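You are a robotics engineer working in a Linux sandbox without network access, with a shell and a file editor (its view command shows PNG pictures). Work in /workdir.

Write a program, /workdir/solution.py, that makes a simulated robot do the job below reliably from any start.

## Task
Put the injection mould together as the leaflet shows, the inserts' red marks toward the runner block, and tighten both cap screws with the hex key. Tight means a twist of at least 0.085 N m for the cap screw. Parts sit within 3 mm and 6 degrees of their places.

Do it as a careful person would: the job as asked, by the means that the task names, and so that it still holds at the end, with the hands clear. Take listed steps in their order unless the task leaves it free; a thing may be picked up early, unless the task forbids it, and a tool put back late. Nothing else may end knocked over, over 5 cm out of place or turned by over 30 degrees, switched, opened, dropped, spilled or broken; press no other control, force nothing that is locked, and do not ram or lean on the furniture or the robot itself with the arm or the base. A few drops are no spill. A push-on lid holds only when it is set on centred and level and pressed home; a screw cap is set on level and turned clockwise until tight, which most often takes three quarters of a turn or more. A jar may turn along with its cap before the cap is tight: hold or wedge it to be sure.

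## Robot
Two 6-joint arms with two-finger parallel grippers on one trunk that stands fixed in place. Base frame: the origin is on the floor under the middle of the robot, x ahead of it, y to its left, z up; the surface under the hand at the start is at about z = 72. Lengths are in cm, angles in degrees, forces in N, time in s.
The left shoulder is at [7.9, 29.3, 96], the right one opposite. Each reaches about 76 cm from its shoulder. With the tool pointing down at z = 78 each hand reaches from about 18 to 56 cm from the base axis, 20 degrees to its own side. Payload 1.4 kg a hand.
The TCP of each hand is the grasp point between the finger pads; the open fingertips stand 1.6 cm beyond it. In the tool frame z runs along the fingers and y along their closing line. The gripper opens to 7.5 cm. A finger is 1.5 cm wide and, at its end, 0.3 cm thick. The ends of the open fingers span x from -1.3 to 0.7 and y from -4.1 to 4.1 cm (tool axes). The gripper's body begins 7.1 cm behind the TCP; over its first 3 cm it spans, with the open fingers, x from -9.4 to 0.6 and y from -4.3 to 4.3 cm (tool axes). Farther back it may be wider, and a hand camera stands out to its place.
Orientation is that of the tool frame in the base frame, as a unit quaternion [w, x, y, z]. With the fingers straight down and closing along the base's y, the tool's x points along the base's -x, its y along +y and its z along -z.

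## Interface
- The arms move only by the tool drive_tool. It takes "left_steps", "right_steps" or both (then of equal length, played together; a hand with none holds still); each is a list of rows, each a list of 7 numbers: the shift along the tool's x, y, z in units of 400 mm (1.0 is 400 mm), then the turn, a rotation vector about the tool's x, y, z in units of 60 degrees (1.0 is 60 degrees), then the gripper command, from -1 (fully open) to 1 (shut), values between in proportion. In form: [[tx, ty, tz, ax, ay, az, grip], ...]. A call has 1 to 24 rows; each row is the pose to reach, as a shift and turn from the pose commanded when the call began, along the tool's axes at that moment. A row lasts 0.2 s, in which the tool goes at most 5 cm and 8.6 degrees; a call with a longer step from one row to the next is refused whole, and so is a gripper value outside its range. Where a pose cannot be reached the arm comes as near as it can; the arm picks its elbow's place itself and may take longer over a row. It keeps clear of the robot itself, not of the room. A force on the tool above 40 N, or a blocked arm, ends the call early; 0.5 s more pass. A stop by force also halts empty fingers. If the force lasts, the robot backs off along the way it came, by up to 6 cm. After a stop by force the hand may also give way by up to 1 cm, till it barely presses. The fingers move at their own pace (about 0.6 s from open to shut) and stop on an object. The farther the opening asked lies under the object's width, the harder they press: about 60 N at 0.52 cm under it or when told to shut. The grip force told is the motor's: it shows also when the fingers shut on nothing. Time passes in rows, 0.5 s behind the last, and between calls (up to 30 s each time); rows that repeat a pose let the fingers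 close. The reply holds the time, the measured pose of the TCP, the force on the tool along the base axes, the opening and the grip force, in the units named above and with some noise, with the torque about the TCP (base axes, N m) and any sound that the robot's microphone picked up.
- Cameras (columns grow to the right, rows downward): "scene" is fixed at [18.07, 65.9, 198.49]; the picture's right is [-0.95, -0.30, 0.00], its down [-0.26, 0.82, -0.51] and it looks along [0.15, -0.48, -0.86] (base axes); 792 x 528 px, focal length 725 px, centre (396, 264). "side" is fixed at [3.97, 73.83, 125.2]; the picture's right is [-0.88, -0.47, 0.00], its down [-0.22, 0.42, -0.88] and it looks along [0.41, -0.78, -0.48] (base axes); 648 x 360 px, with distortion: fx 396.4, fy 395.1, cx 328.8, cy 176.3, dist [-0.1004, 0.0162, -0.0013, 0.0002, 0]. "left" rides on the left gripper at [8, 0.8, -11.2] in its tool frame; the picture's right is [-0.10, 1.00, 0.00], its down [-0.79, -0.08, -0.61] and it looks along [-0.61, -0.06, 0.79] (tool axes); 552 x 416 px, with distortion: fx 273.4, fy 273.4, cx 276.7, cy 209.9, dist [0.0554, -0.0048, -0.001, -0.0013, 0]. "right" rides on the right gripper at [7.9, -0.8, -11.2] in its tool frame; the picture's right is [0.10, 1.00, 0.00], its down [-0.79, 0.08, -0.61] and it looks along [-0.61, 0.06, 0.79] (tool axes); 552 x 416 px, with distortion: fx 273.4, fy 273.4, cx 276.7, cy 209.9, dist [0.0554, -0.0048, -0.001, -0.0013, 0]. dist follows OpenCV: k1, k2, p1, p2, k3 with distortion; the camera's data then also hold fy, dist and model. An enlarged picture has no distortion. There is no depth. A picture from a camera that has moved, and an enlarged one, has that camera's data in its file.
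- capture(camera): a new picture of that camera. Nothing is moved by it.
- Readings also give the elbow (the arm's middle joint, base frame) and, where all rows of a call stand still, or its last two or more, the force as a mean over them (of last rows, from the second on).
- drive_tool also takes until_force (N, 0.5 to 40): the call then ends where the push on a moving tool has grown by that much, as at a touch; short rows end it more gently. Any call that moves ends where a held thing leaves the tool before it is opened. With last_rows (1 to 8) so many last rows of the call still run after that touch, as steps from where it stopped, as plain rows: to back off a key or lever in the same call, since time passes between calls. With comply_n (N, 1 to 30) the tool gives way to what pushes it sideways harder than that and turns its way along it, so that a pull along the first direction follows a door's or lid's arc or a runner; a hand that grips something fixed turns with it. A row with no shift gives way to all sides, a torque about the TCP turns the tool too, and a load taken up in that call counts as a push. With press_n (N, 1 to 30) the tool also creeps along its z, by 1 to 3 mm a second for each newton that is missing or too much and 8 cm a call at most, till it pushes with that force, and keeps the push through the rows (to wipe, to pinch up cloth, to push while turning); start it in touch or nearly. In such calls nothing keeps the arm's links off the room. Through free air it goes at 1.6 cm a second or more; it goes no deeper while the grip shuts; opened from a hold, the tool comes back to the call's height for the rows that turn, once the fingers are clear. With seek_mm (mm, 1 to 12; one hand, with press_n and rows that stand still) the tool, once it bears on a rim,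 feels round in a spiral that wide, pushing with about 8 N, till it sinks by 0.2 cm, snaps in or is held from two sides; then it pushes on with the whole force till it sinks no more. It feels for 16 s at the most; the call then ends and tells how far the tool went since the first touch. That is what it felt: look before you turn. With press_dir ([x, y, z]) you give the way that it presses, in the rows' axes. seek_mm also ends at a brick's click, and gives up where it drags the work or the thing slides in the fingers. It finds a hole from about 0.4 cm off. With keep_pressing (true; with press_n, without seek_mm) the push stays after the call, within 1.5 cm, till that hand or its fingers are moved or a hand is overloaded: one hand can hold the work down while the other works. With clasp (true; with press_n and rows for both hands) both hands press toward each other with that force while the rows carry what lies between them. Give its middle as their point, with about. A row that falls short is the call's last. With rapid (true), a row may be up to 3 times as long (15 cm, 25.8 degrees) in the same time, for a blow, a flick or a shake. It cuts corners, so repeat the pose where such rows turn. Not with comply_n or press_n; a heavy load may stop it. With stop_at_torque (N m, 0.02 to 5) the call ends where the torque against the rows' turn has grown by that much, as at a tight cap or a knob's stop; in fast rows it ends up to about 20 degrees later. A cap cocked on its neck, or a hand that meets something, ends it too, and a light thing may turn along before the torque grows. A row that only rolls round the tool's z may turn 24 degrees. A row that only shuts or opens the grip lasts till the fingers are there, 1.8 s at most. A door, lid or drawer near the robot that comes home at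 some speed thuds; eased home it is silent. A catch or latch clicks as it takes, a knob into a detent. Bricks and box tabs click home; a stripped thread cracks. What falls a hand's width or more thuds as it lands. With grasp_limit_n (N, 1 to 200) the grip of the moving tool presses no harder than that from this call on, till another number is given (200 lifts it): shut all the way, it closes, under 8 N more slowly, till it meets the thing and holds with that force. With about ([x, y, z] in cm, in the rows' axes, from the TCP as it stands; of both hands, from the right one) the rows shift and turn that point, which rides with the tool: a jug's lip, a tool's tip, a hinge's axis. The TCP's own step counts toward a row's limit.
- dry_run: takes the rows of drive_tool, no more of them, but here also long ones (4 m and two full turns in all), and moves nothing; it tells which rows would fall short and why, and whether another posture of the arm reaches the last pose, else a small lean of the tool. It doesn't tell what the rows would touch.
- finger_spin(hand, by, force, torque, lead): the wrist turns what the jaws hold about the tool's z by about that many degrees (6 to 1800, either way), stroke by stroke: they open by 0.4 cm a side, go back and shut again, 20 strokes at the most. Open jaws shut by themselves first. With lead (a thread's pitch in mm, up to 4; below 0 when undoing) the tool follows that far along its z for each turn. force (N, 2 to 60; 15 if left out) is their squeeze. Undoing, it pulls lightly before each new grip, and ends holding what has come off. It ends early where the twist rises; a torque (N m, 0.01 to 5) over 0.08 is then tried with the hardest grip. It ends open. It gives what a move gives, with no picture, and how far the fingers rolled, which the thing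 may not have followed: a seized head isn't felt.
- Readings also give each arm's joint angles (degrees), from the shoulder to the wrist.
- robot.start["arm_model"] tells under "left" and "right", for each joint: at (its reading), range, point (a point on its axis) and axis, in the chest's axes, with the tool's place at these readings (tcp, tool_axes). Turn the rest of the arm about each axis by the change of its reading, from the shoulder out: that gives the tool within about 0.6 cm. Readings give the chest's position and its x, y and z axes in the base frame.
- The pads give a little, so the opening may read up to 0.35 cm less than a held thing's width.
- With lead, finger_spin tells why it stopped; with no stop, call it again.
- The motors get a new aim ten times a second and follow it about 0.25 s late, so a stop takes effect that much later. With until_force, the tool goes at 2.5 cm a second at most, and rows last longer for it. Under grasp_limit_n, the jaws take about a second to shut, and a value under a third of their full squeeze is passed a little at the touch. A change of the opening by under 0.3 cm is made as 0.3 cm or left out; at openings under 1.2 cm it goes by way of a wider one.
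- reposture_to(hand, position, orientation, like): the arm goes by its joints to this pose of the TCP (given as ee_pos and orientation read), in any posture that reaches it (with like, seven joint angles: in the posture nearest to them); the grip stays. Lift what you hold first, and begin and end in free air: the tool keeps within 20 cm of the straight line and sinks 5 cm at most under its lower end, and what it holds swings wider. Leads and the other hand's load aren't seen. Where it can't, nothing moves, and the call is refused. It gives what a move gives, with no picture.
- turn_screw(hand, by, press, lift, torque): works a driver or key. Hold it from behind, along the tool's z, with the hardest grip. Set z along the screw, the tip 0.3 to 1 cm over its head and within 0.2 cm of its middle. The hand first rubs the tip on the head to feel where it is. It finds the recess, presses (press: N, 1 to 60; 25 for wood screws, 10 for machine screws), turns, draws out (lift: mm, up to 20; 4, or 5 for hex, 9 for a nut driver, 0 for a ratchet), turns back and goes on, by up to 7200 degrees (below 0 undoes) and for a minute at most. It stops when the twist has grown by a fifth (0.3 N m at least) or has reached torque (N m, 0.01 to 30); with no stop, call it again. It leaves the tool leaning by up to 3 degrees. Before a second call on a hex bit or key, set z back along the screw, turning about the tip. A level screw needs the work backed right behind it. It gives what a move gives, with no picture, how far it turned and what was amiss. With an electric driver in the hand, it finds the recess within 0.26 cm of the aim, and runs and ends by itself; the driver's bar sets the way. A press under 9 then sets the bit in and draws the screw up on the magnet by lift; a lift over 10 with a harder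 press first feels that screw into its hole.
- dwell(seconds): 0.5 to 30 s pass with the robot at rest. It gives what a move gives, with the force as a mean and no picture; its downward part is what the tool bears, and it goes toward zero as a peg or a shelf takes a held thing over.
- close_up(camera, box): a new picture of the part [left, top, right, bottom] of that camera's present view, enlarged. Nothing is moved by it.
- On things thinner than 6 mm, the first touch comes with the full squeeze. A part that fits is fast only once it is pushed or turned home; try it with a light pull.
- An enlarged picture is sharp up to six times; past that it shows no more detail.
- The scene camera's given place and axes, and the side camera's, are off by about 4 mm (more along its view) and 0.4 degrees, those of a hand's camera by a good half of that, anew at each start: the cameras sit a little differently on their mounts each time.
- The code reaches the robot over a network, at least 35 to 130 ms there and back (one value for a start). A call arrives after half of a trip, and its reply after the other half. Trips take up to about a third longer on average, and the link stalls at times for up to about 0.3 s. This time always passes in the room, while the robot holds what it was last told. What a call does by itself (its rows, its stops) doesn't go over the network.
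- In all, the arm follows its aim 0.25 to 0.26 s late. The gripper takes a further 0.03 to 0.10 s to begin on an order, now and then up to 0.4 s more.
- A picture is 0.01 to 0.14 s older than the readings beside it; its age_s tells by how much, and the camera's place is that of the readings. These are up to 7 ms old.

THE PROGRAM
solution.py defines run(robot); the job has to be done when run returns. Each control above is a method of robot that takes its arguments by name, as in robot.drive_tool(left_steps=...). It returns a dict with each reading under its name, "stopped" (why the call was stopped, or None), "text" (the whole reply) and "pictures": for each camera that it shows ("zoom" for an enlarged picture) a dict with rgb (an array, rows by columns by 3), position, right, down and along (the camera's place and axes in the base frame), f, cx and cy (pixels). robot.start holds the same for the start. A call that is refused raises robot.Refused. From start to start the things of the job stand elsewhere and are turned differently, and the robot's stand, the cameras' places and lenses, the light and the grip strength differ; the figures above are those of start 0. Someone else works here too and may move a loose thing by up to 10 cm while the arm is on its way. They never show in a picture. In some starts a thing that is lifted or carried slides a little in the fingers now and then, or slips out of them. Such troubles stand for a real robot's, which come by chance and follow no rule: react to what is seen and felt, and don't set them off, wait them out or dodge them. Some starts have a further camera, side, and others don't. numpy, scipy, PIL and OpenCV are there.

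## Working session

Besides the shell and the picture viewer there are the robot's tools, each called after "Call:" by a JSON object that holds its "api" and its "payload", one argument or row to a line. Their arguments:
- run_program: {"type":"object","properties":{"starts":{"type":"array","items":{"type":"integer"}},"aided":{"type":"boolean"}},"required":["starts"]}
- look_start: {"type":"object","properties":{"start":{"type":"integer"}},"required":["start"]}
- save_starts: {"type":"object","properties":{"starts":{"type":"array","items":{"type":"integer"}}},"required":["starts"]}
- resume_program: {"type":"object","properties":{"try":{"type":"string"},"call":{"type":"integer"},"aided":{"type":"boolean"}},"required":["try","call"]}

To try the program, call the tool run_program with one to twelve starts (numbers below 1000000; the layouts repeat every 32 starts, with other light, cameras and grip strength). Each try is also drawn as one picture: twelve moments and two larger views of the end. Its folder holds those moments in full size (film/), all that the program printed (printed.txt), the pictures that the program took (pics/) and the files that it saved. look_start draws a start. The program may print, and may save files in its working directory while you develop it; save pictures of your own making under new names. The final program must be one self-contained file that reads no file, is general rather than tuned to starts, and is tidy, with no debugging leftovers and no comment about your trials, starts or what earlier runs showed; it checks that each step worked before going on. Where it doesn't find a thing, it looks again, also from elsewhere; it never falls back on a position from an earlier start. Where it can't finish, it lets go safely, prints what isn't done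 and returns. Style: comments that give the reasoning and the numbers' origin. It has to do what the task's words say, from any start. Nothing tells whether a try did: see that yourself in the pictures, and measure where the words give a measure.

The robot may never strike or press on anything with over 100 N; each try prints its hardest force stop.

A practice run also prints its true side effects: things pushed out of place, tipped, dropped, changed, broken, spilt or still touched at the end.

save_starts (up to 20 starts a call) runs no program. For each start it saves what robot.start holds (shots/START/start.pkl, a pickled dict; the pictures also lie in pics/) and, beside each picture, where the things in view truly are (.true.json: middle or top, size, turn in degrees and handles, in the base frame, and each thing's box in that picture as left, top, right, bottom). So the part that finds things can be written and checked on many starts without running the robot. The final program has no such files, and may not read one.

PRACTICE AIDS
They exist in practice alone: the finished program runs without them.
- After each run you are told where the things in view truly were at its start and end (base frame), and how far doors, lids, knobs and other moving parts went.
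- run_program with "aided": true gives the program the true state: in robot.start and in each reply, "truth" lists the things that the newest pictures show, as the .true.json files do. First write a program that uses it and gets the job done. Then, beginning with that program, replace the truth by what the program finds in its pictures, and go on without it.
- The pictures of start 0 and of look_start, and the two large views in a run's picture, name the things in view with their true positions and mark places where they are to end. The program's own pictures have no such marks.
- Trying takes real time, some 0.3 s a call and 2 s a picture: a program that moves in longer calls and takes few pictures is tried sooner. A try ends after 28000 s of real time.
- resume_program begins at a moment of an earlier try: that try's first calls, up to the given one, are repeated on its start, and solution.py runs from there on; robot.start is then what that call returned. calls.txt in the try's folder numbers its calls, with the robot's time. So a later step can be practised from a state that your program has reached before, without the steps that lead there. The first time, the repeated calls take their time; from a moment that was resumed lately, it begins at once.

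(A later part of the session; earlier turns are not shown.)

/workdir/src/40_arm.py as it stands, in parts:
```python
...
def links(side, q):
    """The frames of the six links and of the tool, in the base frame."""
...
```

```bash
cd /workdir && cat src/70_job.py dev/rec.py dev/lib.py dev/ed.py dev/sh.py
```

```text
# ---------------------------------------------------------------- the job

# The leaflet's steps: the kind of part, its place, and the heights over that at which it can catch on the way in.
STEPS = ([(BRASS, shift(0, 0, 0.5), [1.1]), (RUNNER, pose(rot(90 * Z), (0, 0, POCKET_FLOOR)), [2.3, 1.2])]
         + [(INSERT, pose(rot(90 * side * Z), (0, 3.6 * side, POCKET_FLOOR)), [1.2]) for side in (-1, 1)]
         + [(CORE, shift(*hole, 2.6), [1.2]) for hole in CORE_HOLES]
         + [(PILLAR, shift(*hole, 0.6), [2.2]) for hole in PILLAR_HOLES]
         + [(PLATE, shift(0, 0, INSERT_TOP), [2.2])]
         + [(SCREW, shift(*hole, SCREW_START + SCREW.drop), [PLATE_TOP - SCREW_START - SCREW.drop]) for hole in SCREW_HOLES]
         + [(BUSH, shift(0, 0, INSERT_TOP), [1.4]), (RING, shift(0, 0, PLATE_TOP), [1.4])])


def get_ready(bench):
    """Finds the station, measures each hand's camera against the plain mat, and looks the table over."""
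    find_station(bench)
    for arm in bench.arms[::-1]:
        for count in range(4):
            if look_toward(bench, np.array([-6.0, 15 * arm.side, 0]), 2.5 * count, [arm]):
                measured = bench.measure_mount(arm)
                if bench.look(arm).located and measured:
                    break
    search(bench, lambda: not bench.missing(), np.zeros(3))


def free_hand(bench, move):
    """Leaves the hand empty, open and clear. Tells whether it laid its part down in good order."""
    arm = move.arm
    if arm.held is not None:
        try:
            rise(arm)
            put_aside(bench, move)
            return True
        except Setback as setback:
            print(setback)
    with suppress(Setback):
        if arm.held is not None:      # it isn't let fall, but lowered till it touches
            arm.follow(arm.line(raised(arm.tool(), -15), 0.6), until_force=8)
    arm.held = None
    with suppress(Setback):
        arm.set_grip(max(move.opening))
        if min(Surroundings(bench, arm).room(arm.q, arm.opening)) < 2.5:
            rise(arm)
    return False


def seen_in_mould(bench, part, goal):
    """Looks from another side whether a part is in its place after all, or has stuck on its way in."""
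    arm = look_toward(bench, at(goal, part.kind.middle), 2.5, bench.arms)
    if arm is None or not bench.look(arm).located:
        return False
    part.T, points, fits = None, at(goal, part.kind.points), []
    view = bench.look(arm, np.r_[points, points + 2 * Z], 1.5)
    for height in (0, 0.6, 1.2, 1.8):
        part.T = raised(goal, height)
        if bench.track(view, part, spread(0.05, 0.05, 0.3, 2, 2, 2)) and part.match > 0.65:
            fits.append((part.match, part.T))
    if fits:
        part.T = max(fits, key=lambda f: f[0])[1]
    return bool(fits)


def recover(bench, part, move):
    """After a setback: frees the hand, and finds out anew where the part is."""
    if free_hand(bench, move):
        return
    near, goal = part.middle(), raised(move.end, -part.kind.drop)
    if move.last and norm(near - at(goal, part.kind.middle)) < 4 and seen_in_mould(bench, part, goal):
        return
    part.T, part.lost = None, True
    detect(bench, move.arm, bench.look(move.arm), 0.76)
    search(bench, lambda: all(p.kind is not part.kind for p in bench.missing()), near * (1, 1, 0))


def lies_at(part, goal):
    """Whether a part is at this pose, as closely as the task asks."""
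    return any(norm(off[:3]) < 0.3 and norm(off[3:] * (1, 1, not part.kind.round)) < 6
               for off in map(twist, inv(goal) @ part.T @ part.kind.turns))


def bring(bench, kind, goal, finish):
    """Carries a part of this kind to the goal, by way of the mat if it needs another hand
    or grasp. finish(move) sets it down there. Returns the part."""
    def loose():
        return [p for p in bench.lying_about() if p.kind is kind and not p.fitted]
    shunned = []
    for _ in range(12):
        if not loose() and not search(bench, loose, goal[:3, 3]):
            raise Setback(f"no {kind.name} is to be found")
        plans = [(moves, p) for p in loose() for moves in [plan_moves(bench, p, goal, shunned)] if moves]
        if not plans:
            raise Setback(f"the {kind.name} is out of reach")
        (move, *_), part = min(plans, key=lambda plan: len(plan[0]))
        try:
            take(bench, part, move)
            if move.last:
                finish(move)
                return part
            lay_down(bench, move)
            shunned = []
        except Setback as setback:
            print(setback)
            shunned.append((move.arm, move.grasp))
            recover(bench, part, move)
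            if part.T is not None and lies_at(part, raised(goal, -kind.drop)):
                return part
    raise Setback(f"the {kind.name} couldn't be brought to its place")


def assemble(bench, kind, goal, rims):
    part = bring(bench, kind, goal, lambda move: fit_in(bench, move, rims))
    # It stands level on its seat; only its play sideways is taken from the pictures.
    goal = raised(goal, -kind.drop)
    off = min(map(twist, inv(goal) @ part.T @ kind.turns), key=norm)
    part.T, part.fitted = goal @ from_twist(off * (1, 1, 0, 0, 0, 1)), True


def key_on_rests(bench):
    """Sees to it that the key lies on its rests, and returns its pose there."""
    key = bench.parts[-1]
    if key.T is None:
        search(bench, lambda: key.T is not None, KEY_HOME[:3, 3])
    if key.T is None or (np.abs(twist(inv(KEY_HOME) @ key.T)) > (0.9, 0.5, 1.0, 8, 10, 12)).any():
        bring(bench, KEY, KEY_HOME, lambda move: lay_down(bench, move))
    return KEY_HOME @ from_twist(twist(inv(KEY_HOME) @ key.T) * (1, 0, 1, 0, 1, 0))


def tighten(bench, screw):
    """Tightens a screw with the key. Having rolled in the jaws, the key has to be taken anew from its rests
    for more work. The screw is tight once its flats show that it has stayed behind the turning hand."""
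    arm, key, unrolled = bench.arms[1], bench.parts[-1], None
    stroke = finger_stroke(bench, arm, screw)
    for count in range(7):
        move = Move(arm, WORKING_GRASP, key_on_rests(bench), KEY_HOME, (1.9, 1.9), True)
        flats = look_into(bench, arm, screw, stroke[(len(stroke) // 2 + 7 * count) % len(stroke)])
        if flats is None:
            continue
        if unrolled is not None and 7 < (flats - unrolled) % 60 < 45:
            return
        try:
            unrolled = None
            take(bench, key, move)
            unrolled = work_key(bench, arm, screw, flats)
            lay_down(bench, move)
        except Setback as setback:
            print(setback)
            recover(bench, key, move)
    raise Setback("a cap screw couldn't be tightened")


def work_plan(bench):
    """The job's steps in their order: what each is called, what does it, and whether later ones depend on it."""
    steps = [("looking the table over", lambda: get_ready(bench), True)]
    for step in STEPS:
        if step[0] is BUSH:
            steps.append(("running the cap screws down", lambda: run_down(bench), True))
        steps.append((f"fitting a {step[0].name}", functools.partial(assemble, bench, *step), True))
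    steps += [("tightening a cap screw", functools.partial(tighten, bench, p), False) for p in bench.parts if p.kind is SCREW]
    return steps + [("laying the hex key on its rests", lambda: key_on_rests(bench), False)]


def work_through(bench, steps):
    undone = []
    while steps:
        name, step, needed = steps.pop(0)
        try:
            step()
        except Setback as setback:
            print(setback)
            undone.append(name)
            if needed:
                break
    for arm in bench.arms:
        with suppress(Setback):
            bench.park(arm)
    undone += [name for name, _, _ in steps]
    print("Not done: " + "; ".join(undone) if undone else "The mould is together, and both cap screws are tight.")


def run(robot):
    bench = Bench(robot)
    work_through(bench, work_plan(bench))
# dev: helpers for experiments on the robot
from lib import *
import lib,os,types
def truth_origin(robot):
    b=[t for t in robot.start['truth'] if t['name']=='brass sprue pin'][0]['centre'];return np.array([b[0]-2,b[1]-25.1,72.8])
from t_plan import truth_parts,KINDS
_log=open('log.txt','w',buffering=1) if '/runs/' in os.getcwd() else sys.stdout
def log(*a): print(*a,file=_log)
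EVENTS=[];SEEN=set()
def _print(*a): log('PRINT',*a);EVENTS.append(' '.join(map(str,a)))
lib.print=_print
class Counted:
    """robot proxy: counts calls"""
    def __init__(s,robot,n=0): s.r=robot;s.n=n;s.start=robot.start;s.Refused=robot.Refused;s.time=0;s.most=1e9
    def __getattr__(s,name):
        f=getattr(s.r,name)
        def g(**k):
            assert s.n<s.most,'call limit'
            r=f(**k);s.n+=1;s.time=r.get('time',s.time);s.last=r
            if r.get('stopped'): log('    STOP',name,r['stopped'])
            odd=[l for l in r.get('text','').split('\n') if l and not l.startswith(('time','left_','right_','chest')) and 'of its own' not in l]
            odd=[l for l in odd if l[:25] not in SEEN or any(w in l.lower() for w in('crack','thud','click','hear','sound'))]
            for l in odd: SEEN.add(l[:25]);log('    TEXT',s.n,l[:200])
            return r
        return g
_n=[0];VIEWS=[];MOVES=[]
def snap(view,tag,extra=(),**meta):
    os.makedirs('dbg',exist_ok=True);_n[0]+=1
    im=draw(view,list(getattr(view,'outlines',[]))+list(extra));cv2.putText(im,f'{_n[0]} {tag}',(4,im.shape[0]-6),0,.45,(0,255,0),1,cv2.LINE_AA)
    cv2.imwrite(f'dbg/{_n[0]:04d}_{tag.split()[0]}.jpg',im)
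    if meta: VIEWS.append(dict(n=_n[0],T=view.T,call=getattr(view,'call',None),hiders=[h.T for h in view.hiders],**meta))
def _patch():
    look,track,jerk,follow,picture=Bench.look,Bench.track,Arm.jerk,Arm.follow,Arm.picture
    def picture2(arm,*a,**k):
        v=picture(arm,*a,**k);v.call=arm.robot.n;v.opening=arm.opening;v.arm=arm.name;return v
    def look2(b,arm,*a,**k):
        p=arm.tool()@shift(0,0,2);v=look(b,arm,*a,**k);v.look_outlines=getattr(v,'outlines',[]);v.outlines=[]
        n=sum(len(o.uv) for o in v.look_outlines);g=sum(o.good.sum() for o in v.look_outlines if hasattr(o,'good'))
        if not a: snap(v,f'look {v.located}',v.look_outlines,kind=None,ok=v.located,opening=arm.opening)
        log(f'  look {"" if a else "#%d"%_n[0]} {arm.name} t={b.robot.time} ok={v.located} {g}/{n}',twist(inv(p)@arm.tool()@shift(0,0,2)))
        return v
    def track2(b,view,part,doubt,*a,**k):
        T=part.T;ok=track(b,view,part,doubt,*a,**k);d=twist(inv(T)@part.T)
        snap(view,f'track {part.kind.name} {ok} {part.match:.2f}',getattr(view,'look_outlines',[]),kind=part.kind.name,P=part.T,ok=ok,match=part.match,opening=getattr(view,'opening',0),held=any(a.held is part for a in b.arms))
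        log(f'  track #{_n[0]} {part.kind.name} {ok} {part.match:.2f}/{part.seen}',d);return ok
    def jerk2(a,change):
        q=a.q;jerk(a,change);log('    jerk',change[-3:],'->',a.q-q)
    def follow2(a,path,**k):
        q=a.q;ff=np.sign(np.array(list(path))[-1]-q)*a.friction();r=follow(a,path,**k);path=np.array(list(path));t=a.tool(path[-1])
        MOVES.append((a.name,a.held.kind.name if a.held else None,q,path,a.q,0,ff-a.sag(a.q)))
        log('    follow',len(path),path[-1]-q,'err',a.q-path[-1],'tip',(a.tool()[:3,3]-t[:3,3]));return r
    Bench.look,Bench.track,Arm.jerk,Arm.follow,Arm.picture=look2,track2,jerk2,follow2,picture2
_patch()
def finish():
    pickle.dump(MOVES,open('moves.pkl','wb'));pickle.dump(VIEWS,open('views.pkl','wb'))
def aided_bench(robot):
    O=truth_origin(robot);b=Bench(Counted(robot))
    for a in b.arms: a.base=shift(-O)
    b.parts=truth_parts(robot.start['truth'],O)
    for p in b.parts:
        if p.kind is BRASS: p.T=shift(2,25.1,.4)
        if p.kind is PILLAR: p.T=shift(*min(PILLAR_RACK_HOLES,key=lambda h:abs(h[1]-p.T[1,3])),.4)
        if p.kind is BUSH: p.T=shift(-7.5,-30.5,1.17)
    for a in b.arms: b.park(a)
    for a in b.arms: log('mount',b.measure_mount(a),twist(a.mount));b.look(a)
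    b.O=O;return b,O
def checkpoint(b,name):
    """state without robot, kinds by name"""
    arms=[{k:(b.parts.index(v) if k=='held' and v is not None else v) for k,v in a.__dict__.items() if k!='robot'} for a in b.arms]
    parts=[{**{k:v for k,v in p.__dict__.items() if k not in('shape','kind','only_view')},'kind':p.kind.name} for p in b.parts]
    pickle.dump(dict(arms=arms,parts=parts,n=b.robot.n,O=getattr(b,'O',None)),open(f'cp_{name}.pkl','wb'));log('CHECKPOINT',name,'call',b.robot.n)
def restore(robot,run,name):
    d=pickle.load(open(f'/workdir/runs/{run}/cp_{name}.pkl','rb'));c=Counted(robot,d['n']);c.start=start(0);b=Bench(c);b.O=d['O']
    kinds={k.name:k for k in lib.__dict__.values() if isinstance(k,Kind)}
    b.parts=[]
    for p in d['parts']:
        q=Part(kinds[p.pop('kind')]);q.__dict__.update(p);b.parts.append(q)
    for a,s in zip(b.arms,d['arms']):
        a.__dict__.update(s)
        if a.held is not None: a.held=b.parts[a.held]
        if '/runs/' in os.getcwd():
            q=a.q;a.read(robot.start);assert np.abs(a.q-q).max()<3,('replay differs',a.q-q)
    c.time=robot.start['time']
    return b
def trace(*names):
    for n in names:
        def w(fn,n):
            def g(*a,**k):
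                log('>',n,*[x.kind.name for x in a if isinstance(x,Part)]);r=fn(*a,**k)
                arm=[x for x in a if isinstance(x,Arm)]
                if arm and arm[0].held is not None: T=arm[0].tool()@arm[0].grasp;log('<',n,T[:3,3],rotvec(swing(Z,T[:3,2]))[:2],round(heading(T[:3,0]),1),arm[0].reply[arm[0].name+'_force'],'t',arm[0].reply['time'])
                return r
            return g
        f=w(getattr(lib,n),n);setattr(lib,n,f);globals()[n]=f
_cert=lib.certainty
def _cert2(b,v,p):
    c=_cert(b,v,p);log(f'    certainty {p.kind.name} {c:.2f} match {p.match:.2f}',p.middle());return c
lib.certainty=_cert2
def compare(b,i):
    """found parts against the saved truth of this layout"""
    O=origin(i%32)+[0,0,72.8];out=[]
    for p in b.lying_about():
        tr=[t for t in truth(i%32) if t['name']==p.kind.name and 'centre' in t]
        if not tr or p.kind is KEY: continue
        t=min(tr,key=lambda t:norm(np.array(t['centre'])-O-p.middle()));d=p.middle()-(np.array(t['centre'])-O);tilt=angle_between(Z,p.T[:3,2])
        if p.kind.round and p.kind not in(SCREW,BUSH,RING): tilt=min(tilt,180-tilt);t['tilt']=min(t['tilt'],180-t['tilt'])
        yaw=wrap(heading(p.T[:3,0])-t['yaw']) if p.kind is INSERT else 0
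        log('PART',p.kind.name,p.middle(),d,round(tilt),t['tilt'],round(yaw))
        if norm(d)>.6 or abs(tilt-t['tilt'])>8 or abs(yaw)>8: out.append(f"{p.kind.name} off {d} tilt {tilt:.0f}/{t['tilt']} yaw {yaw:.0f}")
    return out
def start_number():
    return int(os.getcwd().split('start')[-1].split('_')[0])
def crash():
    import traceback;t=traceback.format_exc();log(t);return 'CRASH '+' | '.join(l.strip() for l in t.splitlines()[-4:] if '^^' not in l)
def limit(b,n): b.robot.most=b.robot.n+n

def dev_run(robot,run=None,name=None,stop=None,most=4500):
    """the whole job with logs and checkpoints, or its rest from a checkpoint"""
    b=restore(robot,run,name) if run else Bench(Counted(robot));limit(b,most);out=''
    if 'truth' in robot.start and not run: b.O=truth_origin(robot)
    def wrapped(k,step):
        def f():
            log('=== STEP',k,step[0],'t',b.robot.time,'call',b.robot.n,'cpu',round(time.process_time()));step[1]()
            if k==0: EVENTS.extend(compare(b,start_number()))
            checkpoint(b,str(k))
        return step[0],f,step[2]
    steps=[wrapped(k,s) for k,s in enumerate(work_plan(b))][int(name)+1 if run else 0:stop]
    try: work_through(b,steps)
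    except Exception: out=crash()
    finally: finish();log('END t',b.robot.time,'cpu',time.process_time());print(out,[e[:70] for e in EVENTS[:8]+EVENTS[8:][-2:]],len(EVENTS))
_pm=lib.plan_moves
def _pm2(b,p,*a):
    m=_pm(b,p,*a);log('PLAN',p.kind.name,p.middle(),None if m is None else [(x.arm.name,p.kind.grasps.index(x.grasp),round(angle_between(-Z,(x.begin@x.approach)[:3,2])),x.opening,x.end[:3,3],'skew' if not np.allclose(x.approach,x.grasp.G) else '') for x in m]);return m
lib.plan_moves=_pm2
def _tr(r): return [(t['centre'],t['yaw']) for t in r.get('truth',[]) if t['name']=='cap screw']
_kt,_li=lib.key_thickness,lib.look_into
def _kt2(b,a):
    w=_kt(b,a);T=a.held.T;log('KEY',round(heading(T[:3,0]),1),T[:3,3],'open',a.opening,'w %.3f'%w,(a.aim-a.q)[3:],_tr(b.robot.last));return w
def _li2(b,a,s,t):
    f=_li(b,a,s,t);log('FLATS',s.T[:3,3],f,_tr(b.robot.last));return f
lib.key_thickness,lib.look_into=_kt2,_li2
# dev: load the source parts as one module
import glob,sys,pickle,json,time
sys.path.insert(0,'/workdir/dev')
for _f in sorted(glob.glob('/workdir/src/*.py')):
    exec(compile(open(_f).read(),_f,'exec'),globals())
from util import sheet,plot,origin,truth,start
np.set_printoptions(precision=2,suppress=True,linewidth=170)
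def draw(view,outlines=None,k=1,gamma=0.8):
    im=(255*(view.rgb[:,:,::-1]/255.)**gamma).astype(np.uint8).copy()
    if k!=1: im=cv2.resize(im,None,fx=k,fy=k,interpolation=cv2.INTER_CUBIC)
    for o in (outlines if outlines is not None else getattr(view,'outlines',[])):
        if o.body.T is not None: o.locate()
        good=getattr(o,'good',np.ones(len(o.uv),bool))
        for p,g in zip(o.uv,good): cv2.circle(im,tuple(np.round(((p+.5)*k-.5)*16).astype(int)),14,(0,255,255) if g else (0,0,255),-1,cv2.LINE_AA,4)
    return im
def rectify(view,T,z,x,y,res=60):
    xs=np.arange(x[0],x[1],1/res);ys=np.arange(y[0],y[1],1/res)
    P=np.stack(np.meshgrid(xs,ys),-1).reshape(-1,2);P=np.c_[P,np.full(len(P),z)]
    uv=view.project(at(T,P)).reshape(len(ys),len(xs),2).astype(np.float32)
    im=cv2.remap(view.rgb[:,:,::-1].copy(),uv[...,0],uv[...,1],cv2.INTER_CUBIC)
    for a in range(int(np.ceil(x[0])),int(x[1])+1):
        for b in range(int(np.ceil(y[0])),int(y[1])+1):
            p=(int(round((a-x[0])*res)),int(round((b-y[0])*res)));cv2.drawMarker(im,p,(0,0,255) if a and b else (255,0,0),cv2.MARKER_CROSS,5)
    return im
def sub(path,a,b,count=1):
    path='/workdir/'+path;s=open(path).read();assert a in s,(path,a);open(path,'w').write(s.replace(a,b,count))
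def between(path,a,b,new):
    """replace from the start of a up to (not including) b; b=None: to the end"""
    path='/workdir/'+path;s=open(path).read();i=s.index(a);j=len(s) if b is None else s.index(b,i+1);open(path,'w').write(s[:i]+new+s[j:])
import sys,glob,cv2
from util import sheet
ims=[]
for a in sys.argv[1:]:
    if '_' in a: d=a;continue
    x,_,y=a.partition('-')
    for i in range(int(x),int(y or x)+1): ims+=[cv2.imread(f) for f in glob.glob(f'/workdir/runs/{d}/dbg/{i:04d}_*.jpg')]
sheet(ims,3 if len(ims)>4 else 2,scale=1 if len(ims)<=6 else .85)
```

```bash
cd /workdir && for s in 1 3 7 15 21 23 26 27; do echo "#### $s"; grep -E "^(=== STEP|PRINT|END|    STOP)" runs/039_start$s/log.txt | cut -c1-90 | uniq -c | awk '{ if ($2=="===") printf "[%s t%s c%s] ", $4, $(NF-4), $(NF-2); else {$1=$1; printf "\n   %s\n", $0} }' | head -40 | cut -c1-420; echo; done | grep -v '^$' | head -150
```

```text
#### 1
[0 t0 c0] [1 t130.7 c100] [2 t169.8 c127] [3 t247.9 c210] [4 t288.4 c245] [5 t331.8 c286] [6 t385.5 c336] [7 t424.1 c369] [8 t464.5 c401] [9 t566.5 c489] [10 t602.6 c519] 
   1 PRINT the left hand doesn't get to its place
[11 t672.9 c588] [12 t746.9 c647] [13 t790.2 c681] 
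   2 PRINT the right arm is caught on something
   1 STOP drive_tool stopped in row 19 (right hand): the force on the tool changed by as mu
   1 PRINT the right arm is caught on something
   1 STOP drive_tool stopped in row 1 (right hand): the arm was blocked; the commanded pose
   1 PRINT the right arm is caught on something
   1 STOP drive_tool stopped in row 23 (right hand): the force on the tool changed by as mu
   2 PRINT the right arm is caught on something
   1 STOP drive_tool stopped in row 23 (right hand): the force on the tool changed by as mu
   1 PRINT the right arm is caught on something
   1 STOP drive_tool stopped in row 1 (right hand): the arm was blocked; the commanded pose
   1 PRINT the right arm is caught on something
   1 STOP drive_tool stopped in row 1 (right hand): the arm was blocked; the commanded pose
   1 PRINT the right arm is caught on something
   1 STOP drive_tool stopped in row 17 (right hand): the force on the tool changed by as mu
   4 PRINT the right arm is caught on something
   1 STOP drive_tool stopped in row 18 (right hand): the force on the tool changed by as mu
   2 PRINT no free way for the left arm
   1 PRINT no mould plate is to be found
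   1 PRINT Not done: fitting a mould plate; fitting a cap screw; fitting a cap screw; running t
#### 3
[0 t0 c0] [1 t292.9 c273] [2 t346.7 c321] [3 t393.8 c362] [4 t476.7 c425] 
   1 PRINT the cavity insert is out of reach
   1 PRINT Not done: fitting a cavity insert; fitting a core pin; fitting a core pin; fitting a
   1 END t 483.5 cpu 106.426506306
#### 7
[0 t0 c0] [1 t337.2 c249] [2 t378.5 c278] 
   1 PRINT the runner block is out of reach
   1 PRINT Not done: fitting a runner block; fitting a cavity insert; fitting a cavity insert;
   1 END t 388.1 cpu 70.029825819
#### 15
[0 t0 c0] [1 t325.5 c253] [2 t368.6 c285] [3 t522.6 c406] [4 t563.4 c441] [5 t627.0 c494] 
   1 PRINT the core pin doesn't go in
[6 t787.4 c636] [7 t872.2 c700] 
   2 PRINT the core pin isn't where it was
[8 t996.8 c793] [9 t1088.7 c867] [10 t1183.7 c943] [11 t1271.1 c1030] 
   1 PRINT the guide pillar didn't stay as it was laid
   45 PRINT the left arm is caught on something
   487 PRINT no free way for the left arm
   1 STOP drive_tool stopped in row 1 (left hand): the force on the tool passed its limit a
   2419 PRINT no free way for the left arm
   1 PRINT no guide pillar is to be found
   1 PRINT Not done: fitting a guide pillar; fitting a guide pillar; fitting a mould plate; fit
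   1 END t 1831.2 cpu 975.471892327
#### 21
[0 t0 c0] [1 t222.8 c178] [2 t311.6 c260] [3 t407.9 c341] [4 t487.3 c401] 
   1 PRINT the left hand doesn't get to its place
[5 t630.6 c530] [6 t671.7 c572] 
   1 PRINT the left arm is caught on something
   1 PRINT the right hand doesn't get to its place
[7 t824.1 c694] [8 t886.3 c754] [9 t922.5 c786] 
   1 PRINT the guide pillar isn't held as it should be
   1 PRINT the guide pillar didn't stay as it was laid
[10 t1871.2 c1668] [11 t1941.3 c1729] 
   1 PRINT the guide pillar isn't held as it should be
[12 t2055.3 c1832] [13 t2247.1 c2024] 
   2 PRINT the right arm is caught on something
   1 STOP drive_tool stopped in row 2 (right hand): the force on the tool changed by as muc
   2 PRINT the right arm is caught on something
   1 STOP drive_tool stopped in row 1 (right hand): the force on the tool changed by as muc
   1 PRINT the mould plate is out of reach
   1 PRINT Not done: fitting a mould plate; fitting a cap screw; fitting a cap screw; running t
   1 END t 2323.9 cpu 210.029440126
#### 23
[0 t0 c0] [1 t323.9 c195] [2 t371.9 c241] [3 t432.0 c290] [4 t526.3 c361] [5 t627.0 c445] [6 t663.7 c475] [7 t705.0 c503] [8 t743.3 c534] [9 t794.2 c580] [10 t852.4 c637] [11 t893.9 c672] [12 t938.8 c711] [13 t986.4 c748] 
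   1 PRINT the right arm is caught on something
   1 PRINT the left arm is caught on something
[14 t1132.0 c868] 
   4 PRINT the cap screw isn't where it was
   1 STOP drive_tool stopped in row 6 (right hand): the held thing left the tool; the comma
   1 PRINT the cap screw has slipped out of the fingers
   2 PRINT the cap screw isn't in its place
[15 t1436.3 c1113] [16 t1557.6 c1218] [17 t2028.2 c1466] [18 t2131.0 c1552] 
   1 PRINT the fingers didn't close on the locating ring
[19 t2354.6 c1697] [20 t2543.5 c1854] [21 t2626.7 c1920] 
   1 PRINT The mould is together, and both cap screws are tight.
   1 END t 2631.1 cpu 135.779552186
#### 26
[0 t0 c0] [1 t679.8 c383] [2 t753.5 c444] [3 t847.2 c518] [4 t933.3 c585] [5 t1020.6 c656] [6 t1116.5 c731] [7 t1205.1 c795] [8 t1254.9 c835] [9 t1346.6 c908] 
   3 PRINT the guide pillar didn't stay as it was laid
[10 t3484.7 c2484] [11 t3530.5 c2514] 
   1 PRINT the left arm is caught on something
   1 PRINT the guide pillar didn't stay as it was laid
   57 PRINT the right arm is caught on something
   1 PRINT the guide pillar isn't where it was
   22 PRINT the right arm is caught on something
   1 PRINT the guide pillar isn't where it was
   3 PRINT the right arm is caught on something
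   1 END t 6047.4 cpu 438.250953172
#### 27
[0 t0 c0] [1 t276.2 c183] [2 t319.1 c218] [3 t392.2 c277] [4 t434.6 c313] [5 t482.8 c349] [6 t547.8 c402] [7 t645.0 c473] [8 t746.5 c553] 
   1 PRINT no free way for the left arm
[9 t851.6 c632] [10 t896.5 c669] [11 t946.5 c707] [12 t1000.3 c756] [13 t1048.0 c794] 
   2 PRINT the right arm is caught on something
   1 STOP drive_tool stopped in row 21 (right hand): the force on the tool changed by as mu
   2 PRINT the right arm is caught on something
   1 STOP drive_tool stopped in row 21 (right hand): the force on the tool changed by as mu
   2 PRINT the right arm is caught on something
   1 STOP drive_tool stopped in row 3 (right hand): the force on the tool changed by as muc
   1 PRINT the right arm is caught on something
   2 PRINT the fingers didn't close on the mould plate
   2 PRINT the right arm is caught on something
   1 STOP drive_tool stopped in row 13 (right hand): the force on the tool changed by as mu
   1 STOP drive_tool stopped in row 1 (right hand): the arm was blocked; the commanded pose
   2 PRINT the right arm is caught on something
   1 STOP drive_tool stopped in row 15 (right hand): the force on the tool changed by as mu
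   1 PRINT the left arm is caught on something
   8 PRINT the right arm is caught on something
   1 PRINT the left arm is caught on something
   14 PRINT the right arm is caught on something
   4 PRINT the robot refused drive_tool: row 1 steps farther than a row can; nothing moved
   1 PRINT no mould plate is to be found
```

```bash
cd /workdir && grep -n -m1 "caught" runs/039_start15/log.txt; awk '/didn.t stay as it was laid/{f=1} f{print; if(++n>60) exit}' runs/039_start15/log.txt | cut -c1-190
```

```text
3429:PRINT the left arm is caught on something
PRINT the guide pillar didn't stay as it was laid
> recover guide pillar
    follow 5 [ 0.04 -2.19 -4.22  6.42  0.   -0.04] err [ 0.01 -0.23  0.74 -0.69 -0.02  0.04] tip [-0.03  0.03 -0.16]
  look #1657 left t=1300.7 ok=True 380/381 [ 0.01  0.01  0.01 -0.01  0.    0.05]
> search
    follow 4 [-1.72  0.79 -5.53  4.32  0.02  1.35] err [ 0.22 -0.01 -0.29  0.17 -0.02  0.05] tip [0.16 0.05 0.12]
  look #1658 left t=1302.9 ok=True 391/395 [-0.03  0.13 -0.03 -0.   -0.05 -0.13]
  track #1659 guide pillar False 0.10/197 [0. 0. 0. 0. 0. 0.]
    follow 10 [ 10.99 -23.96  39.55 -15.34   0.09   3.61] err [ 0.11 -0.39  0.36 -0.18  0.01  0.09] tip [-0.02  0.09  0.07]
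  look #1660 left t=1306.4 ok=True 388/397 [ 0.04 -0.04  0.08  0.07 -0.14  0.15]
    follow 18 [ 62.54 -27.91  13.1   13.11  -0.28  -5.8 ] err [-0.11 -0.12 -0.21 -0.08  0.2  -0.3 ] tip [0.1  0.09 0.11]
    follow 15 [ 48.88  41.23 -38.92  -6.69   0.4    6.73] err [ 0.27 -0.7   0.42 -0.42  0.22  0.17] tip [-0.06  0.25  0.31]
  look #1661 right t=1315.4 ok=True 560/581 [ 0.03  0.08  0.04  0.03  0.18 -0.12]
  track #1662 guide pillar False 0.15/151 [0. 0. 0. 0. 0. 0.]
  track #1663 guide pillar True 0.55/210 [-0.04 -0.16  0.14 -3.82 -0.22 -0.  ]
  track #1664 guide pillar True 0.54/208 [ 0.01 -0.    0.01  0.07 -0.28  0.  ]
    certainty guide pillar 0.43 match 0.54 [ 20.45 -10.83  -0.21]
  track #1665 guide pillar False 0.15/199 [0. 0. 0. 0. 0. 0.]
  track #1666 guide pillar True 0.52/212 [-0.03 -0.21  0.09 -3.69 -0.33  0.  ]
  track #1667 guide pillar True 0.51/211 [ 0.01 -0.    0.01  0.08 -0.39  0.  ]
    certainty guide pillar 0.39 match 0.51 [ 20.44 -10.65  -0.21]
  track #1668 guide pillar False 0.17/202 [0. 0. 0. 0. 0. 0.]
  track #1669 guide pillar False 0.37/213 [0. 0. 0. 0. 0. 0.]
  track #1670 guide pillar False 0.22/213 [0. 0. 0. 0. 0. 0.]
  track #1671 guide pillar False 0.46/246 [0. 0. 0. 0. 0. 0.]
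  track #1672 guide pillar False 0.35/222 [0. 0. 0. 0. 0. 0.]
  track #1673 guide pillar False 0.38/237 [0. 0. 0. 0. 0. 0.]
  track #1674 guide pillar False 0.22/223 [0. 0. 0. 0. 0. 0.]
  track #1675 guide pillar False 0.22/217 [0. 0. 0. 0. 0. 0.]
  track #1676 guide pillar True 0.52/161 [-0.02 -0.29  0.22 -3.71 -0.19 -0.  ]
  track #1677 guide pillar True 0.51/164 [-0.01 -0.02  0.01 -0.31  0.07  0.  ]
    certainty guide pillar 0.39 match 0.51 [20.19  8.77 -0.21]
  track #1678 guide pillar False 0.35/150 [0. 0. 0. 0. 0. 0.]
  track #1679 guide pillar True 0.50/241 [-0.04 -0.2   0.14 -3.91 -0.13  0.  ]
  track #1680 guide pillar False 0.50/241 [0. 0. 0. 0. 0. 0.]
  track #1681 guide pillar False 0.21/229 [0. 0. 0. 0. 0. 0.]
  track #1682 guide pillar False 0.14/148 [0. 0. 0. 0. 0. 0.]
    follow 5 [-11.49  -1.28  10.08   3.69  -1.56  11.13] err [ 0.09 -0.06 -0.1   0.62  0.16 -0.13] tip [-0.22  0.07  0.12]
  look #1683 right t=1319.7 ok=True 499/519 [-0.08 -0.03 -0.02 -0.02 -0.1   0.08]
  track #1684 guide pillar False 0.47/253 [0. 0. 0. 0. 0. 0.]
  track #1685 guide pillar False 0.15/261 [0. 0. 0. 0. 0. 0.]
  track #1686 guide pillar True 0.61/113 [-0.03  0.22 -0.03  4.86  0.14  0.  ]
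  track #1687 guide pillar True 0.63/111 [-0.01  0.   -0.    0.04  0.26 -0.  ]
    certainty guide pillar 0.38 match 0.63 [-19.89   7.7   -0.2 ]
  track #1688 guide pillar True 0.62/114 [ 0.05  0.17 -0.08  4.76 -0.13 -0.  ]
  track #1689 guide pillar True 0.62/116 [-0.    0.   -0.01  0.12  0.18 -0.  ]
    certainty guide pillar 0.42 match 0.62 [-19.9    7.71  -0.19]
  track #1690 guide pillar True 0.55/240 [-0.05 -0.26  0.01 -3.57 -0.39 -0.  ]
  track #1691 guide pillar True 0.52/241 [ 0.   -0.01  0.01 -0.14 -0.27  0.  ]
    certainty guide pillar 0.44 match 0.52 [ 20.51 -13.76  -0.21]
  track #1692 guide pillar False 0.20/237 [0. 0. 0. 0. 0. 0.]
    follow 12 [ -5.33  19.81 -26.28 -17.91 -27.86 -63.61] err [ 0.01 -0.42  0.29 -0.27  0.44  0.22] tip [0.04 0.13 0.23]
  look #1693 right t=1325.1 ok=True 95/95 [ 0.17 -0.04  0.07  0.01  0.02 -0.23]
  track #1694 guide pillar False 0.28/204 [0. 0. 0. 0. 0. 0.]
  track #1695 guide pillar True 0.59/153 [ 0.4   0.06  0.32  0.96 -0.91 -0.  ]
  track #1696 guide pillar True 0.56/151 [ 0.05 -0.02  0.02 -0.09 -0.38 -0.  ]
    certainty guide pillar 0.56 match 0.56 [ 26.59 -12.43  -0.17]
  track #1697 guide pillar False 0.32/178 [0. 0. 0. 0. 0. 0.]
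    follow 4 [ 1.06 -5.74  6.24 -5.8   5.9  13.18] err [-0.02 -0.27  0.36 -0.68 -0.42 -0.28] tip [ 0.15 -0.1   0.17]
  look #1698 right t=1327.4 ok=True 79/79 [ 0.04 -0.01 -0.02  0.09  0.07  0.08]
  track #1699 guide pillar False 0.35/164 [0. 0. 0. 0. 0. 0.]
```

```bash
cd /workdir && n=$(grep -n -m1 "right arm is caught" runs/039_start26/log.txt | cut -d: -f1); sed -n "$((n-12)),$((n+14))p" runs/039_start26/log.txt | cut -c1-190; echo; n=$(grep -n -m1 "left arm is caught" runs/039_start26/log.txt | cut -d: -f1); sed -n "$((n-6)),$((n+4))p" runs/039_start26/log.txt | cut -c1-190
```

```text
  track #4028 guide pillar True 0.67/217 [ 0.05 -0.09 -0.01 -1.18 -0.46  0.  ]
    certainty guide pillar 0.42 match 0.67 [22.35  0.13 -0.17]
  track #4029 guide pillar False 0.31/96 [0. 0. 0. 0. 0. 0.]
  track #4030 guide pillar False 0.28/136 [0. 0. 0. 0. 0. 0.]
  track #4031 guide pillar True 0.67/213 [-0.02 -0.31  0.14 -6.07 -0.03  0.  ]
  track #4032 guide pillar True 0.65/213 [-0.01 -0.01  0.01 -0.2   0.09  0.  ]
    certainty guide pillar 0.35 match 0.65 [22.41  0.01 -0.2 ]
  track #4033 guide pillar False 0.27/189 [0. 0. 0. 0. 0. 0.]
  track #4034 guide pillar False 0.21/253 [0. 0. 0. 0. 0. 0.]
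  track #4035 guide pillar False 0.33/250 [0. 0. 0. 0. 0. 0.]
    TEXT 2872 right hand out of reach, approached as far as the arm can: row 15 (row 15: the arm would meet the robot's body; short by 0.7 cm and 1.0 degrees)
    follow 17 [-50.65 -57.44  68.74 -10.72   0.36   5.8 ] err [ 3.36  2.87 -4.83  0.92  0.34  0.1 ] tip [2.15 0.89 1.24]
PRINT the right arm is caught on something
    follow 11 [-14.38  33.31 -22.03  15.39   0.53 -21.01] err [ 3.99  0.66 -5.31  2.51  1.38  0.41] tip [2.44 1.4  1.41]
PRINT the right arm is caught on something
    follow 9 [-13.56 -23.51  30.2  -12.16  -4.55 -39.55] err [ 4.45  1.56 -4.52  0.79  1.14 -0.15] tip [2.47 1.06 1.2 ]
PRINT the right arm is caught on something
    follow 15 [ 51.74  39.61 -45.59 -12.82  -4.23  46.12] err [ 2.52 -0.48 -4.92  2.1  -0.19  1.69] tip [0.18 2.64 2.78]
PRINT the right arm is caught on something
    follow 19 [-67.23 -40.17  39.14  29.82   2.69   6.5 ] err [ 3.88  1.35 -4.65  1.01  1.59  0.1 ] tip [2.34 1.11 1.36]
PRINT the right arm is caught on something
    follow 16 [ 52.86  38.36 -21.44 -33.63   2.33   6.94] err [ 2.58 -0.34 -5.14  2.85  0.18  1.95] tip [0.05 2.61 2.7 ]
PRINT the right arm is caught on something
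    follow 18 [-63.39   9.4   -5.86   7.14  10.04  24.2 ] err [  4.08   2.59 -10.04   4.97   1.16  -0.7 ] tip [3.41 2.96 2.64]
PRINT the right arm is caught on something
    follow 8 [ -5.99  -7.06  26.46 -14.11  -7.65 -15.33] err [ 4.14  2.41 -8.12  3.57  1.03 -0.66] tip [3.27 3.07 1.95]
PRINT the right arm is caught on something

    follow 4 [ 0.02  1.46  2.66 -4.27  0.07 -0.  ] err [-0.11  0.24 -0.14  0.11  0.04  0.1 ] tip [-0.07 -0.08 -0.15]
  track #3563 guide pillar True 0.75/178 [-0.01 -0.05 -0.03  0.22  0.01  0.  ]
    follow 5 [ 0.01 -2.34 -3.64  5.98 -0.   -0.01] err [-0.04 -0.15  0.24  0.01 -0.01 -0.09] tip [-0.09 -0.    0.02]
  track #3564 guide pillar True 0.76/160 [-0.03  0.04  0.01  0.46  0.38 -0.05]
> lay_down
    follow 17 [-34.42 -14.31  26.86 -13.05   0.28   4.68] err [-0.25 -0.87 -1.26 -3.36  0.13  0.52] tip [ 1.33 -1.97  1.46]
PRINT the left arm is caught on something
> recover guide pillar
    follow 5 [ 0.05 -2.39 -4.17  6.56 -0.02 -0.04] err [ 0.01 -0.26  0.42 -0.35  0.   -0.05] tip [-0.01  0.03  0.02]
> put_aside
> lay_down
```

```bash
cd /workdir && sed -n "3415,3445p" runs/039_start15/log.txt | grep -v "track #\|certainty" | cut -c1-230; for s in 1 3 7 15 21 23 26 27; do grep -h "TEXT" runs/039_start$s/log.txt | cut -c1-260; done | sort | cut -c10- | cut -d' ' -f2- | sort | uniq -c | sort -rn | head -30
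```

```text
    follow 13 [-40.17 -43.78  38.19   9.88  -1.69 -15.4 ] err [ 0.1  -1.12  0.09  0.61 -0.1  -0.  ] tip [-0.26  0.13  0.39]
    TEXT 1461 left hand out of reach, approached as far as the arm can: row 9 (row 9: the arm would meet the robot's body; short by 1.0 cm and 2.0 degrees)
    follow 12 [-38.22 -14.33  33.21 -28.09   2.56  10.99] err [ 8.68  2.63 -6.97  6.14 -0.9  -2.78] tip [1.47 2.36 2.15]
PRINT the left arm is caught on something
    follow 11 [ -4.05  32.31 -16.29   7.69  -5.02   6.94] err [ 6.82  0.22 -5.77  5.4   1.2  -0.13] tip [1.47 3.1  2.04]
PRINT the left arm is caught on something
    follow 11 [-34.55 -20.07  28.87 -17.12   1.58 -52.63] err [ 8.25  0.86 -5.49  4.81  0.42 -1.87] tip [1.89 2.55 1.87]
PRINT the left arm is caught on something
    follow 11 [ 32.8   -2.69 -10.69  13.5   -0.8   41.1 ] err [ 4.82  2.61 -6.72  3.88  1.02  1.4 ] tip [0.35 2.5  1.84]
PRINT the left arm is caught on something
    follow 5 [-9.3  -4.23 13.39 -6.18 -1.3  -1.8 ] err [ 4.92  2.41 -6.93  4.26  1.01  1.2 ] tip [0.25 2.51 2.01]
PRINT the left arm is caught on something
    follow 5 [-9.22 -3.72 13.22 -6.56 -1.31 -1.9 ] err [ 5.21  2.7  -7.19  4.21  1.01  0.8 ] tip [0.3  2.71 2.  ]
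PRINT the left arm is caught on something
    follow 5 [-9.69 -4.18 13.72 -6.51 -1.2  -1.4 ] err [ 4.97  2.72 -7.11  4.37  0.98  1.11] tip [0.28 2.54 1.98]
PRINT the left arm is caught on something
    follow 5 [-9.31 -4.11 13.76 -6.83 -1.2  -1.9 ] err [ 4.97  2.49 -7.23  4.29  0.98  1.21] tip [0.35 2.58 2.1 ]
PRINT the left arm is caught on something
    follow 5 [-9.44 -4.21 13.89 -6.6  -1.23 -1.89] err [ 5.2   2.69 -7.32  4.58  1.    1.  ] tip [0.23 2.64 2.08]
PRINT the left arm is caught on something
      8 taken
      8 right joints allow a turn about the tool's z of: [90.0, -150.0]
      8 left joints allow a turn about the tool's z of: [120.0, -120.0]
      3 heard: thud
      2 stops so far: 1
      2 stopped in row 1 (right hand): the arm was blocked; the commanded pose is now the measured one
      1 the left forearm leant on something, up to 25 N
      1 stops so far: 3
      1 stops so far: 2
      1 stops so far: 1, the hardest at 40 N
      1 stopped in row 6 (right hand): the held thing left the tool; the commanded pose is now the measured one
      1 stopped in row 3 (right hand): the force on the tool changed by as much as was asked; the commanded pose now lies on the row's line, as far along as the tool got
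      1 stopped in row 23 (right hand): the force on the tool changed by as much as was asked; the commanded pose now lies on the row's line, as far along as the tool got
      1 stopped in row 21 (right hand): the force on the tool changed by as much as was asked; the commanded pose now lies on the row's line, as far along as the tool got
      1 stopped in row 2 (right hand): the force on the tool changed by as much as was asked; the commanded pose now lies on the row's line, as far along as the tool got
      1 stopped in row 19 (right hand): the force on the tool changed by as much as was asked; the commanded pose now lies on the row's line, as far along as the tool got
      1 stopped in row 18 (right hand): the force on the tool changed by as much as was asked; the commanded pose now lies on the row's line, as far along as the tool got
      1 stopped in row 17 (right hand): the force on the tool changed by as much as was asked; the commanded pose now lies on the row's line, as far along as the tool got
      1 stopped in row 15 (right hand): the force on the tool changed by as much as was asked; the commanded pose now lies on the row's line, as far along as the tool got
      1 stopped in row 13 (right hand): the force on the tool changed by as much as was asked; the commanded pose now lies on the row's line, as far along as the tool got
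      1 stopped in row 1 (right hand): the force on the tool changed by as much as was asked; the commanded pose now lies on the row's line, as far along as the tool got
      1 stopped in row 1 (left hand): the force on the tool passed its limit at 40 N (the readings are from after the stop); the commanded pose is now the measured one
      1 right hand out of reach, approached as far as the arm can: row 15 (row 15: the arm would meet the robot's body; short by 0.7 cm and 1.0 degrees)
      1 right hand out of reach, approached as far as the arm can: row 15 (row 15: the arm would meet the robot's body; short by 0.5 cm and 1.0 degrees)
      1 left hand out of reach, approached as far as the arm can: row 9 (row 9: the arm would meet the robot's body; short by 1.0 cm and 2.0 degrees)
      1 left hand out of reach, approached as far as the arm can: row 10 (row 10: the arm would meet the robot's body; short by 1.1 cm and 1.0 degrees)
```

```bash
cd /workdir && grep -n "forearm leant\|thud\|robot's body" runs/039_start*/log.txt | cut -c1-140; ls runs/039_start15; grep -n "" runs/039_start15/calls.txt | sed -n '1459,1463p' | cut -c1-400; ./p - <<'E'
import pickle,sys
sys.path.insert(0,'dev')
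from lib import *
for s in (15,26,27,21,1):
    M=pickle.load(open(f'runs/039_start{s}/moves.pkl','rb'))
    for k,(name,held,q,path,q1,_,ff) in enumerate(M):
        if np.abs(q1-path[-1]).max()>3.2 and not held:
            side=1 if name=='left' else -1
            print(s,k,name,held,'from',q,'to',path[-1],'err',q1-path[-1]);
            F=links(side,path[-1]);print('   tcp',F[-1][:3,3],'wrist',F[3][:3,3],'cam',at(F[-1],(8,0,-11.2)),'body',at(F[-1],(-9.4,0,-7)))
            break
E
```

```text
runs/039_start15/log.txt:3427:    TEXT 1461 left hand out of reach, approached as far as the arm can: row 9 (row 9: the arm would meet the r
runs/039_start15/log.txt:4008:    TEXT 1555 the left forearm leant on something, up to 25 N
runs/039_start21/log.txt:4798:    TEXT 2050 heard: thud
runs/039_start21/log.txt:4843:    TEXT 2075 heard: thud
runs/039_start26/log.txt:5653:    TEXT 2872 right hand out of reach, approached as far as the arm can: row 15 (row 15: the arm would meet th
runs/039_start27/log.txt:1474:    TEXT 882 heard: thud
runs/039_start27/log.txt:1786:    TEXT 1092 left hand out of reach, approached as far as the arm can: row 10 (row 10: the arm would meet the
runs/039_start27/log.txt:1792:    TEXT 1097 right hand out of reach, approached as far as the arm can: row 15 (row 15: the arm would meet th
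calls.txt
cp_0.pkl
cp_1.pkl
cp_10.pkl
cp_2.pkl
cp_3.pkl
cp_4.pkl
cp_5.pkl
cp_6.pkl
cp_7.pkl
cp_8.pkl
cp_9.pkl
dbg
film
film.png
log.txt
moves.pkl
pics
printed.txt
solution.py
views.pkl
1459:1459 1627.8 s close_up
1460:1460 1631.5 s drive_tool
1461:1461 1634.0 s drive_tool
1462:1462 1634.8 s drive_tool
1463:1463 1638.0 s drive_tool
15 330 left None from [ 25.11  -5.79 114.74  65.23   0.41  -0.1 ] to [-13.11 -20.13 147.95  37.14   2.97  10.89] err [ 8.68  2.63 -6.97  6.14 -0.9  -2.78]
   tcp [23.55 25.94 86.15] wrist [ 21.53  26.38 110.5 ] cam [12.88 26.28 94.84] body [30.76 25.71 95.39]
26 847 right None from [43.07 36.76 79.78 47.9   1.39 -0.6 ] to [ -7.58 -20.68 148.53  37.18   1.74   5.21] err [ 3.36  2.87 -4.83  0.92  0.34  0.1 ]
   tcp [ 23.54 -32.23  86.05] wrist [ 21.57 -32.07 110.4 ] cam [ 12.91 -31.89  94.79] body [ 30.79 -32.55  95.26]
27 260 right None from [-23.9   84.38  27.6   27.81 -34.51 -34.5 ] to [-23.78  87.79  24.53  27.59 -34.59 -34.01] err [-0.02  2.08 -4.25  2.41  0.08  0.11]
   tcp [ 62.51 -63.01  73.72] wrist [ 54.8  -51.5   93.27] cam [ 57.98 -50.04  74.56] body [ 62.66 -63.46  85.43]
```

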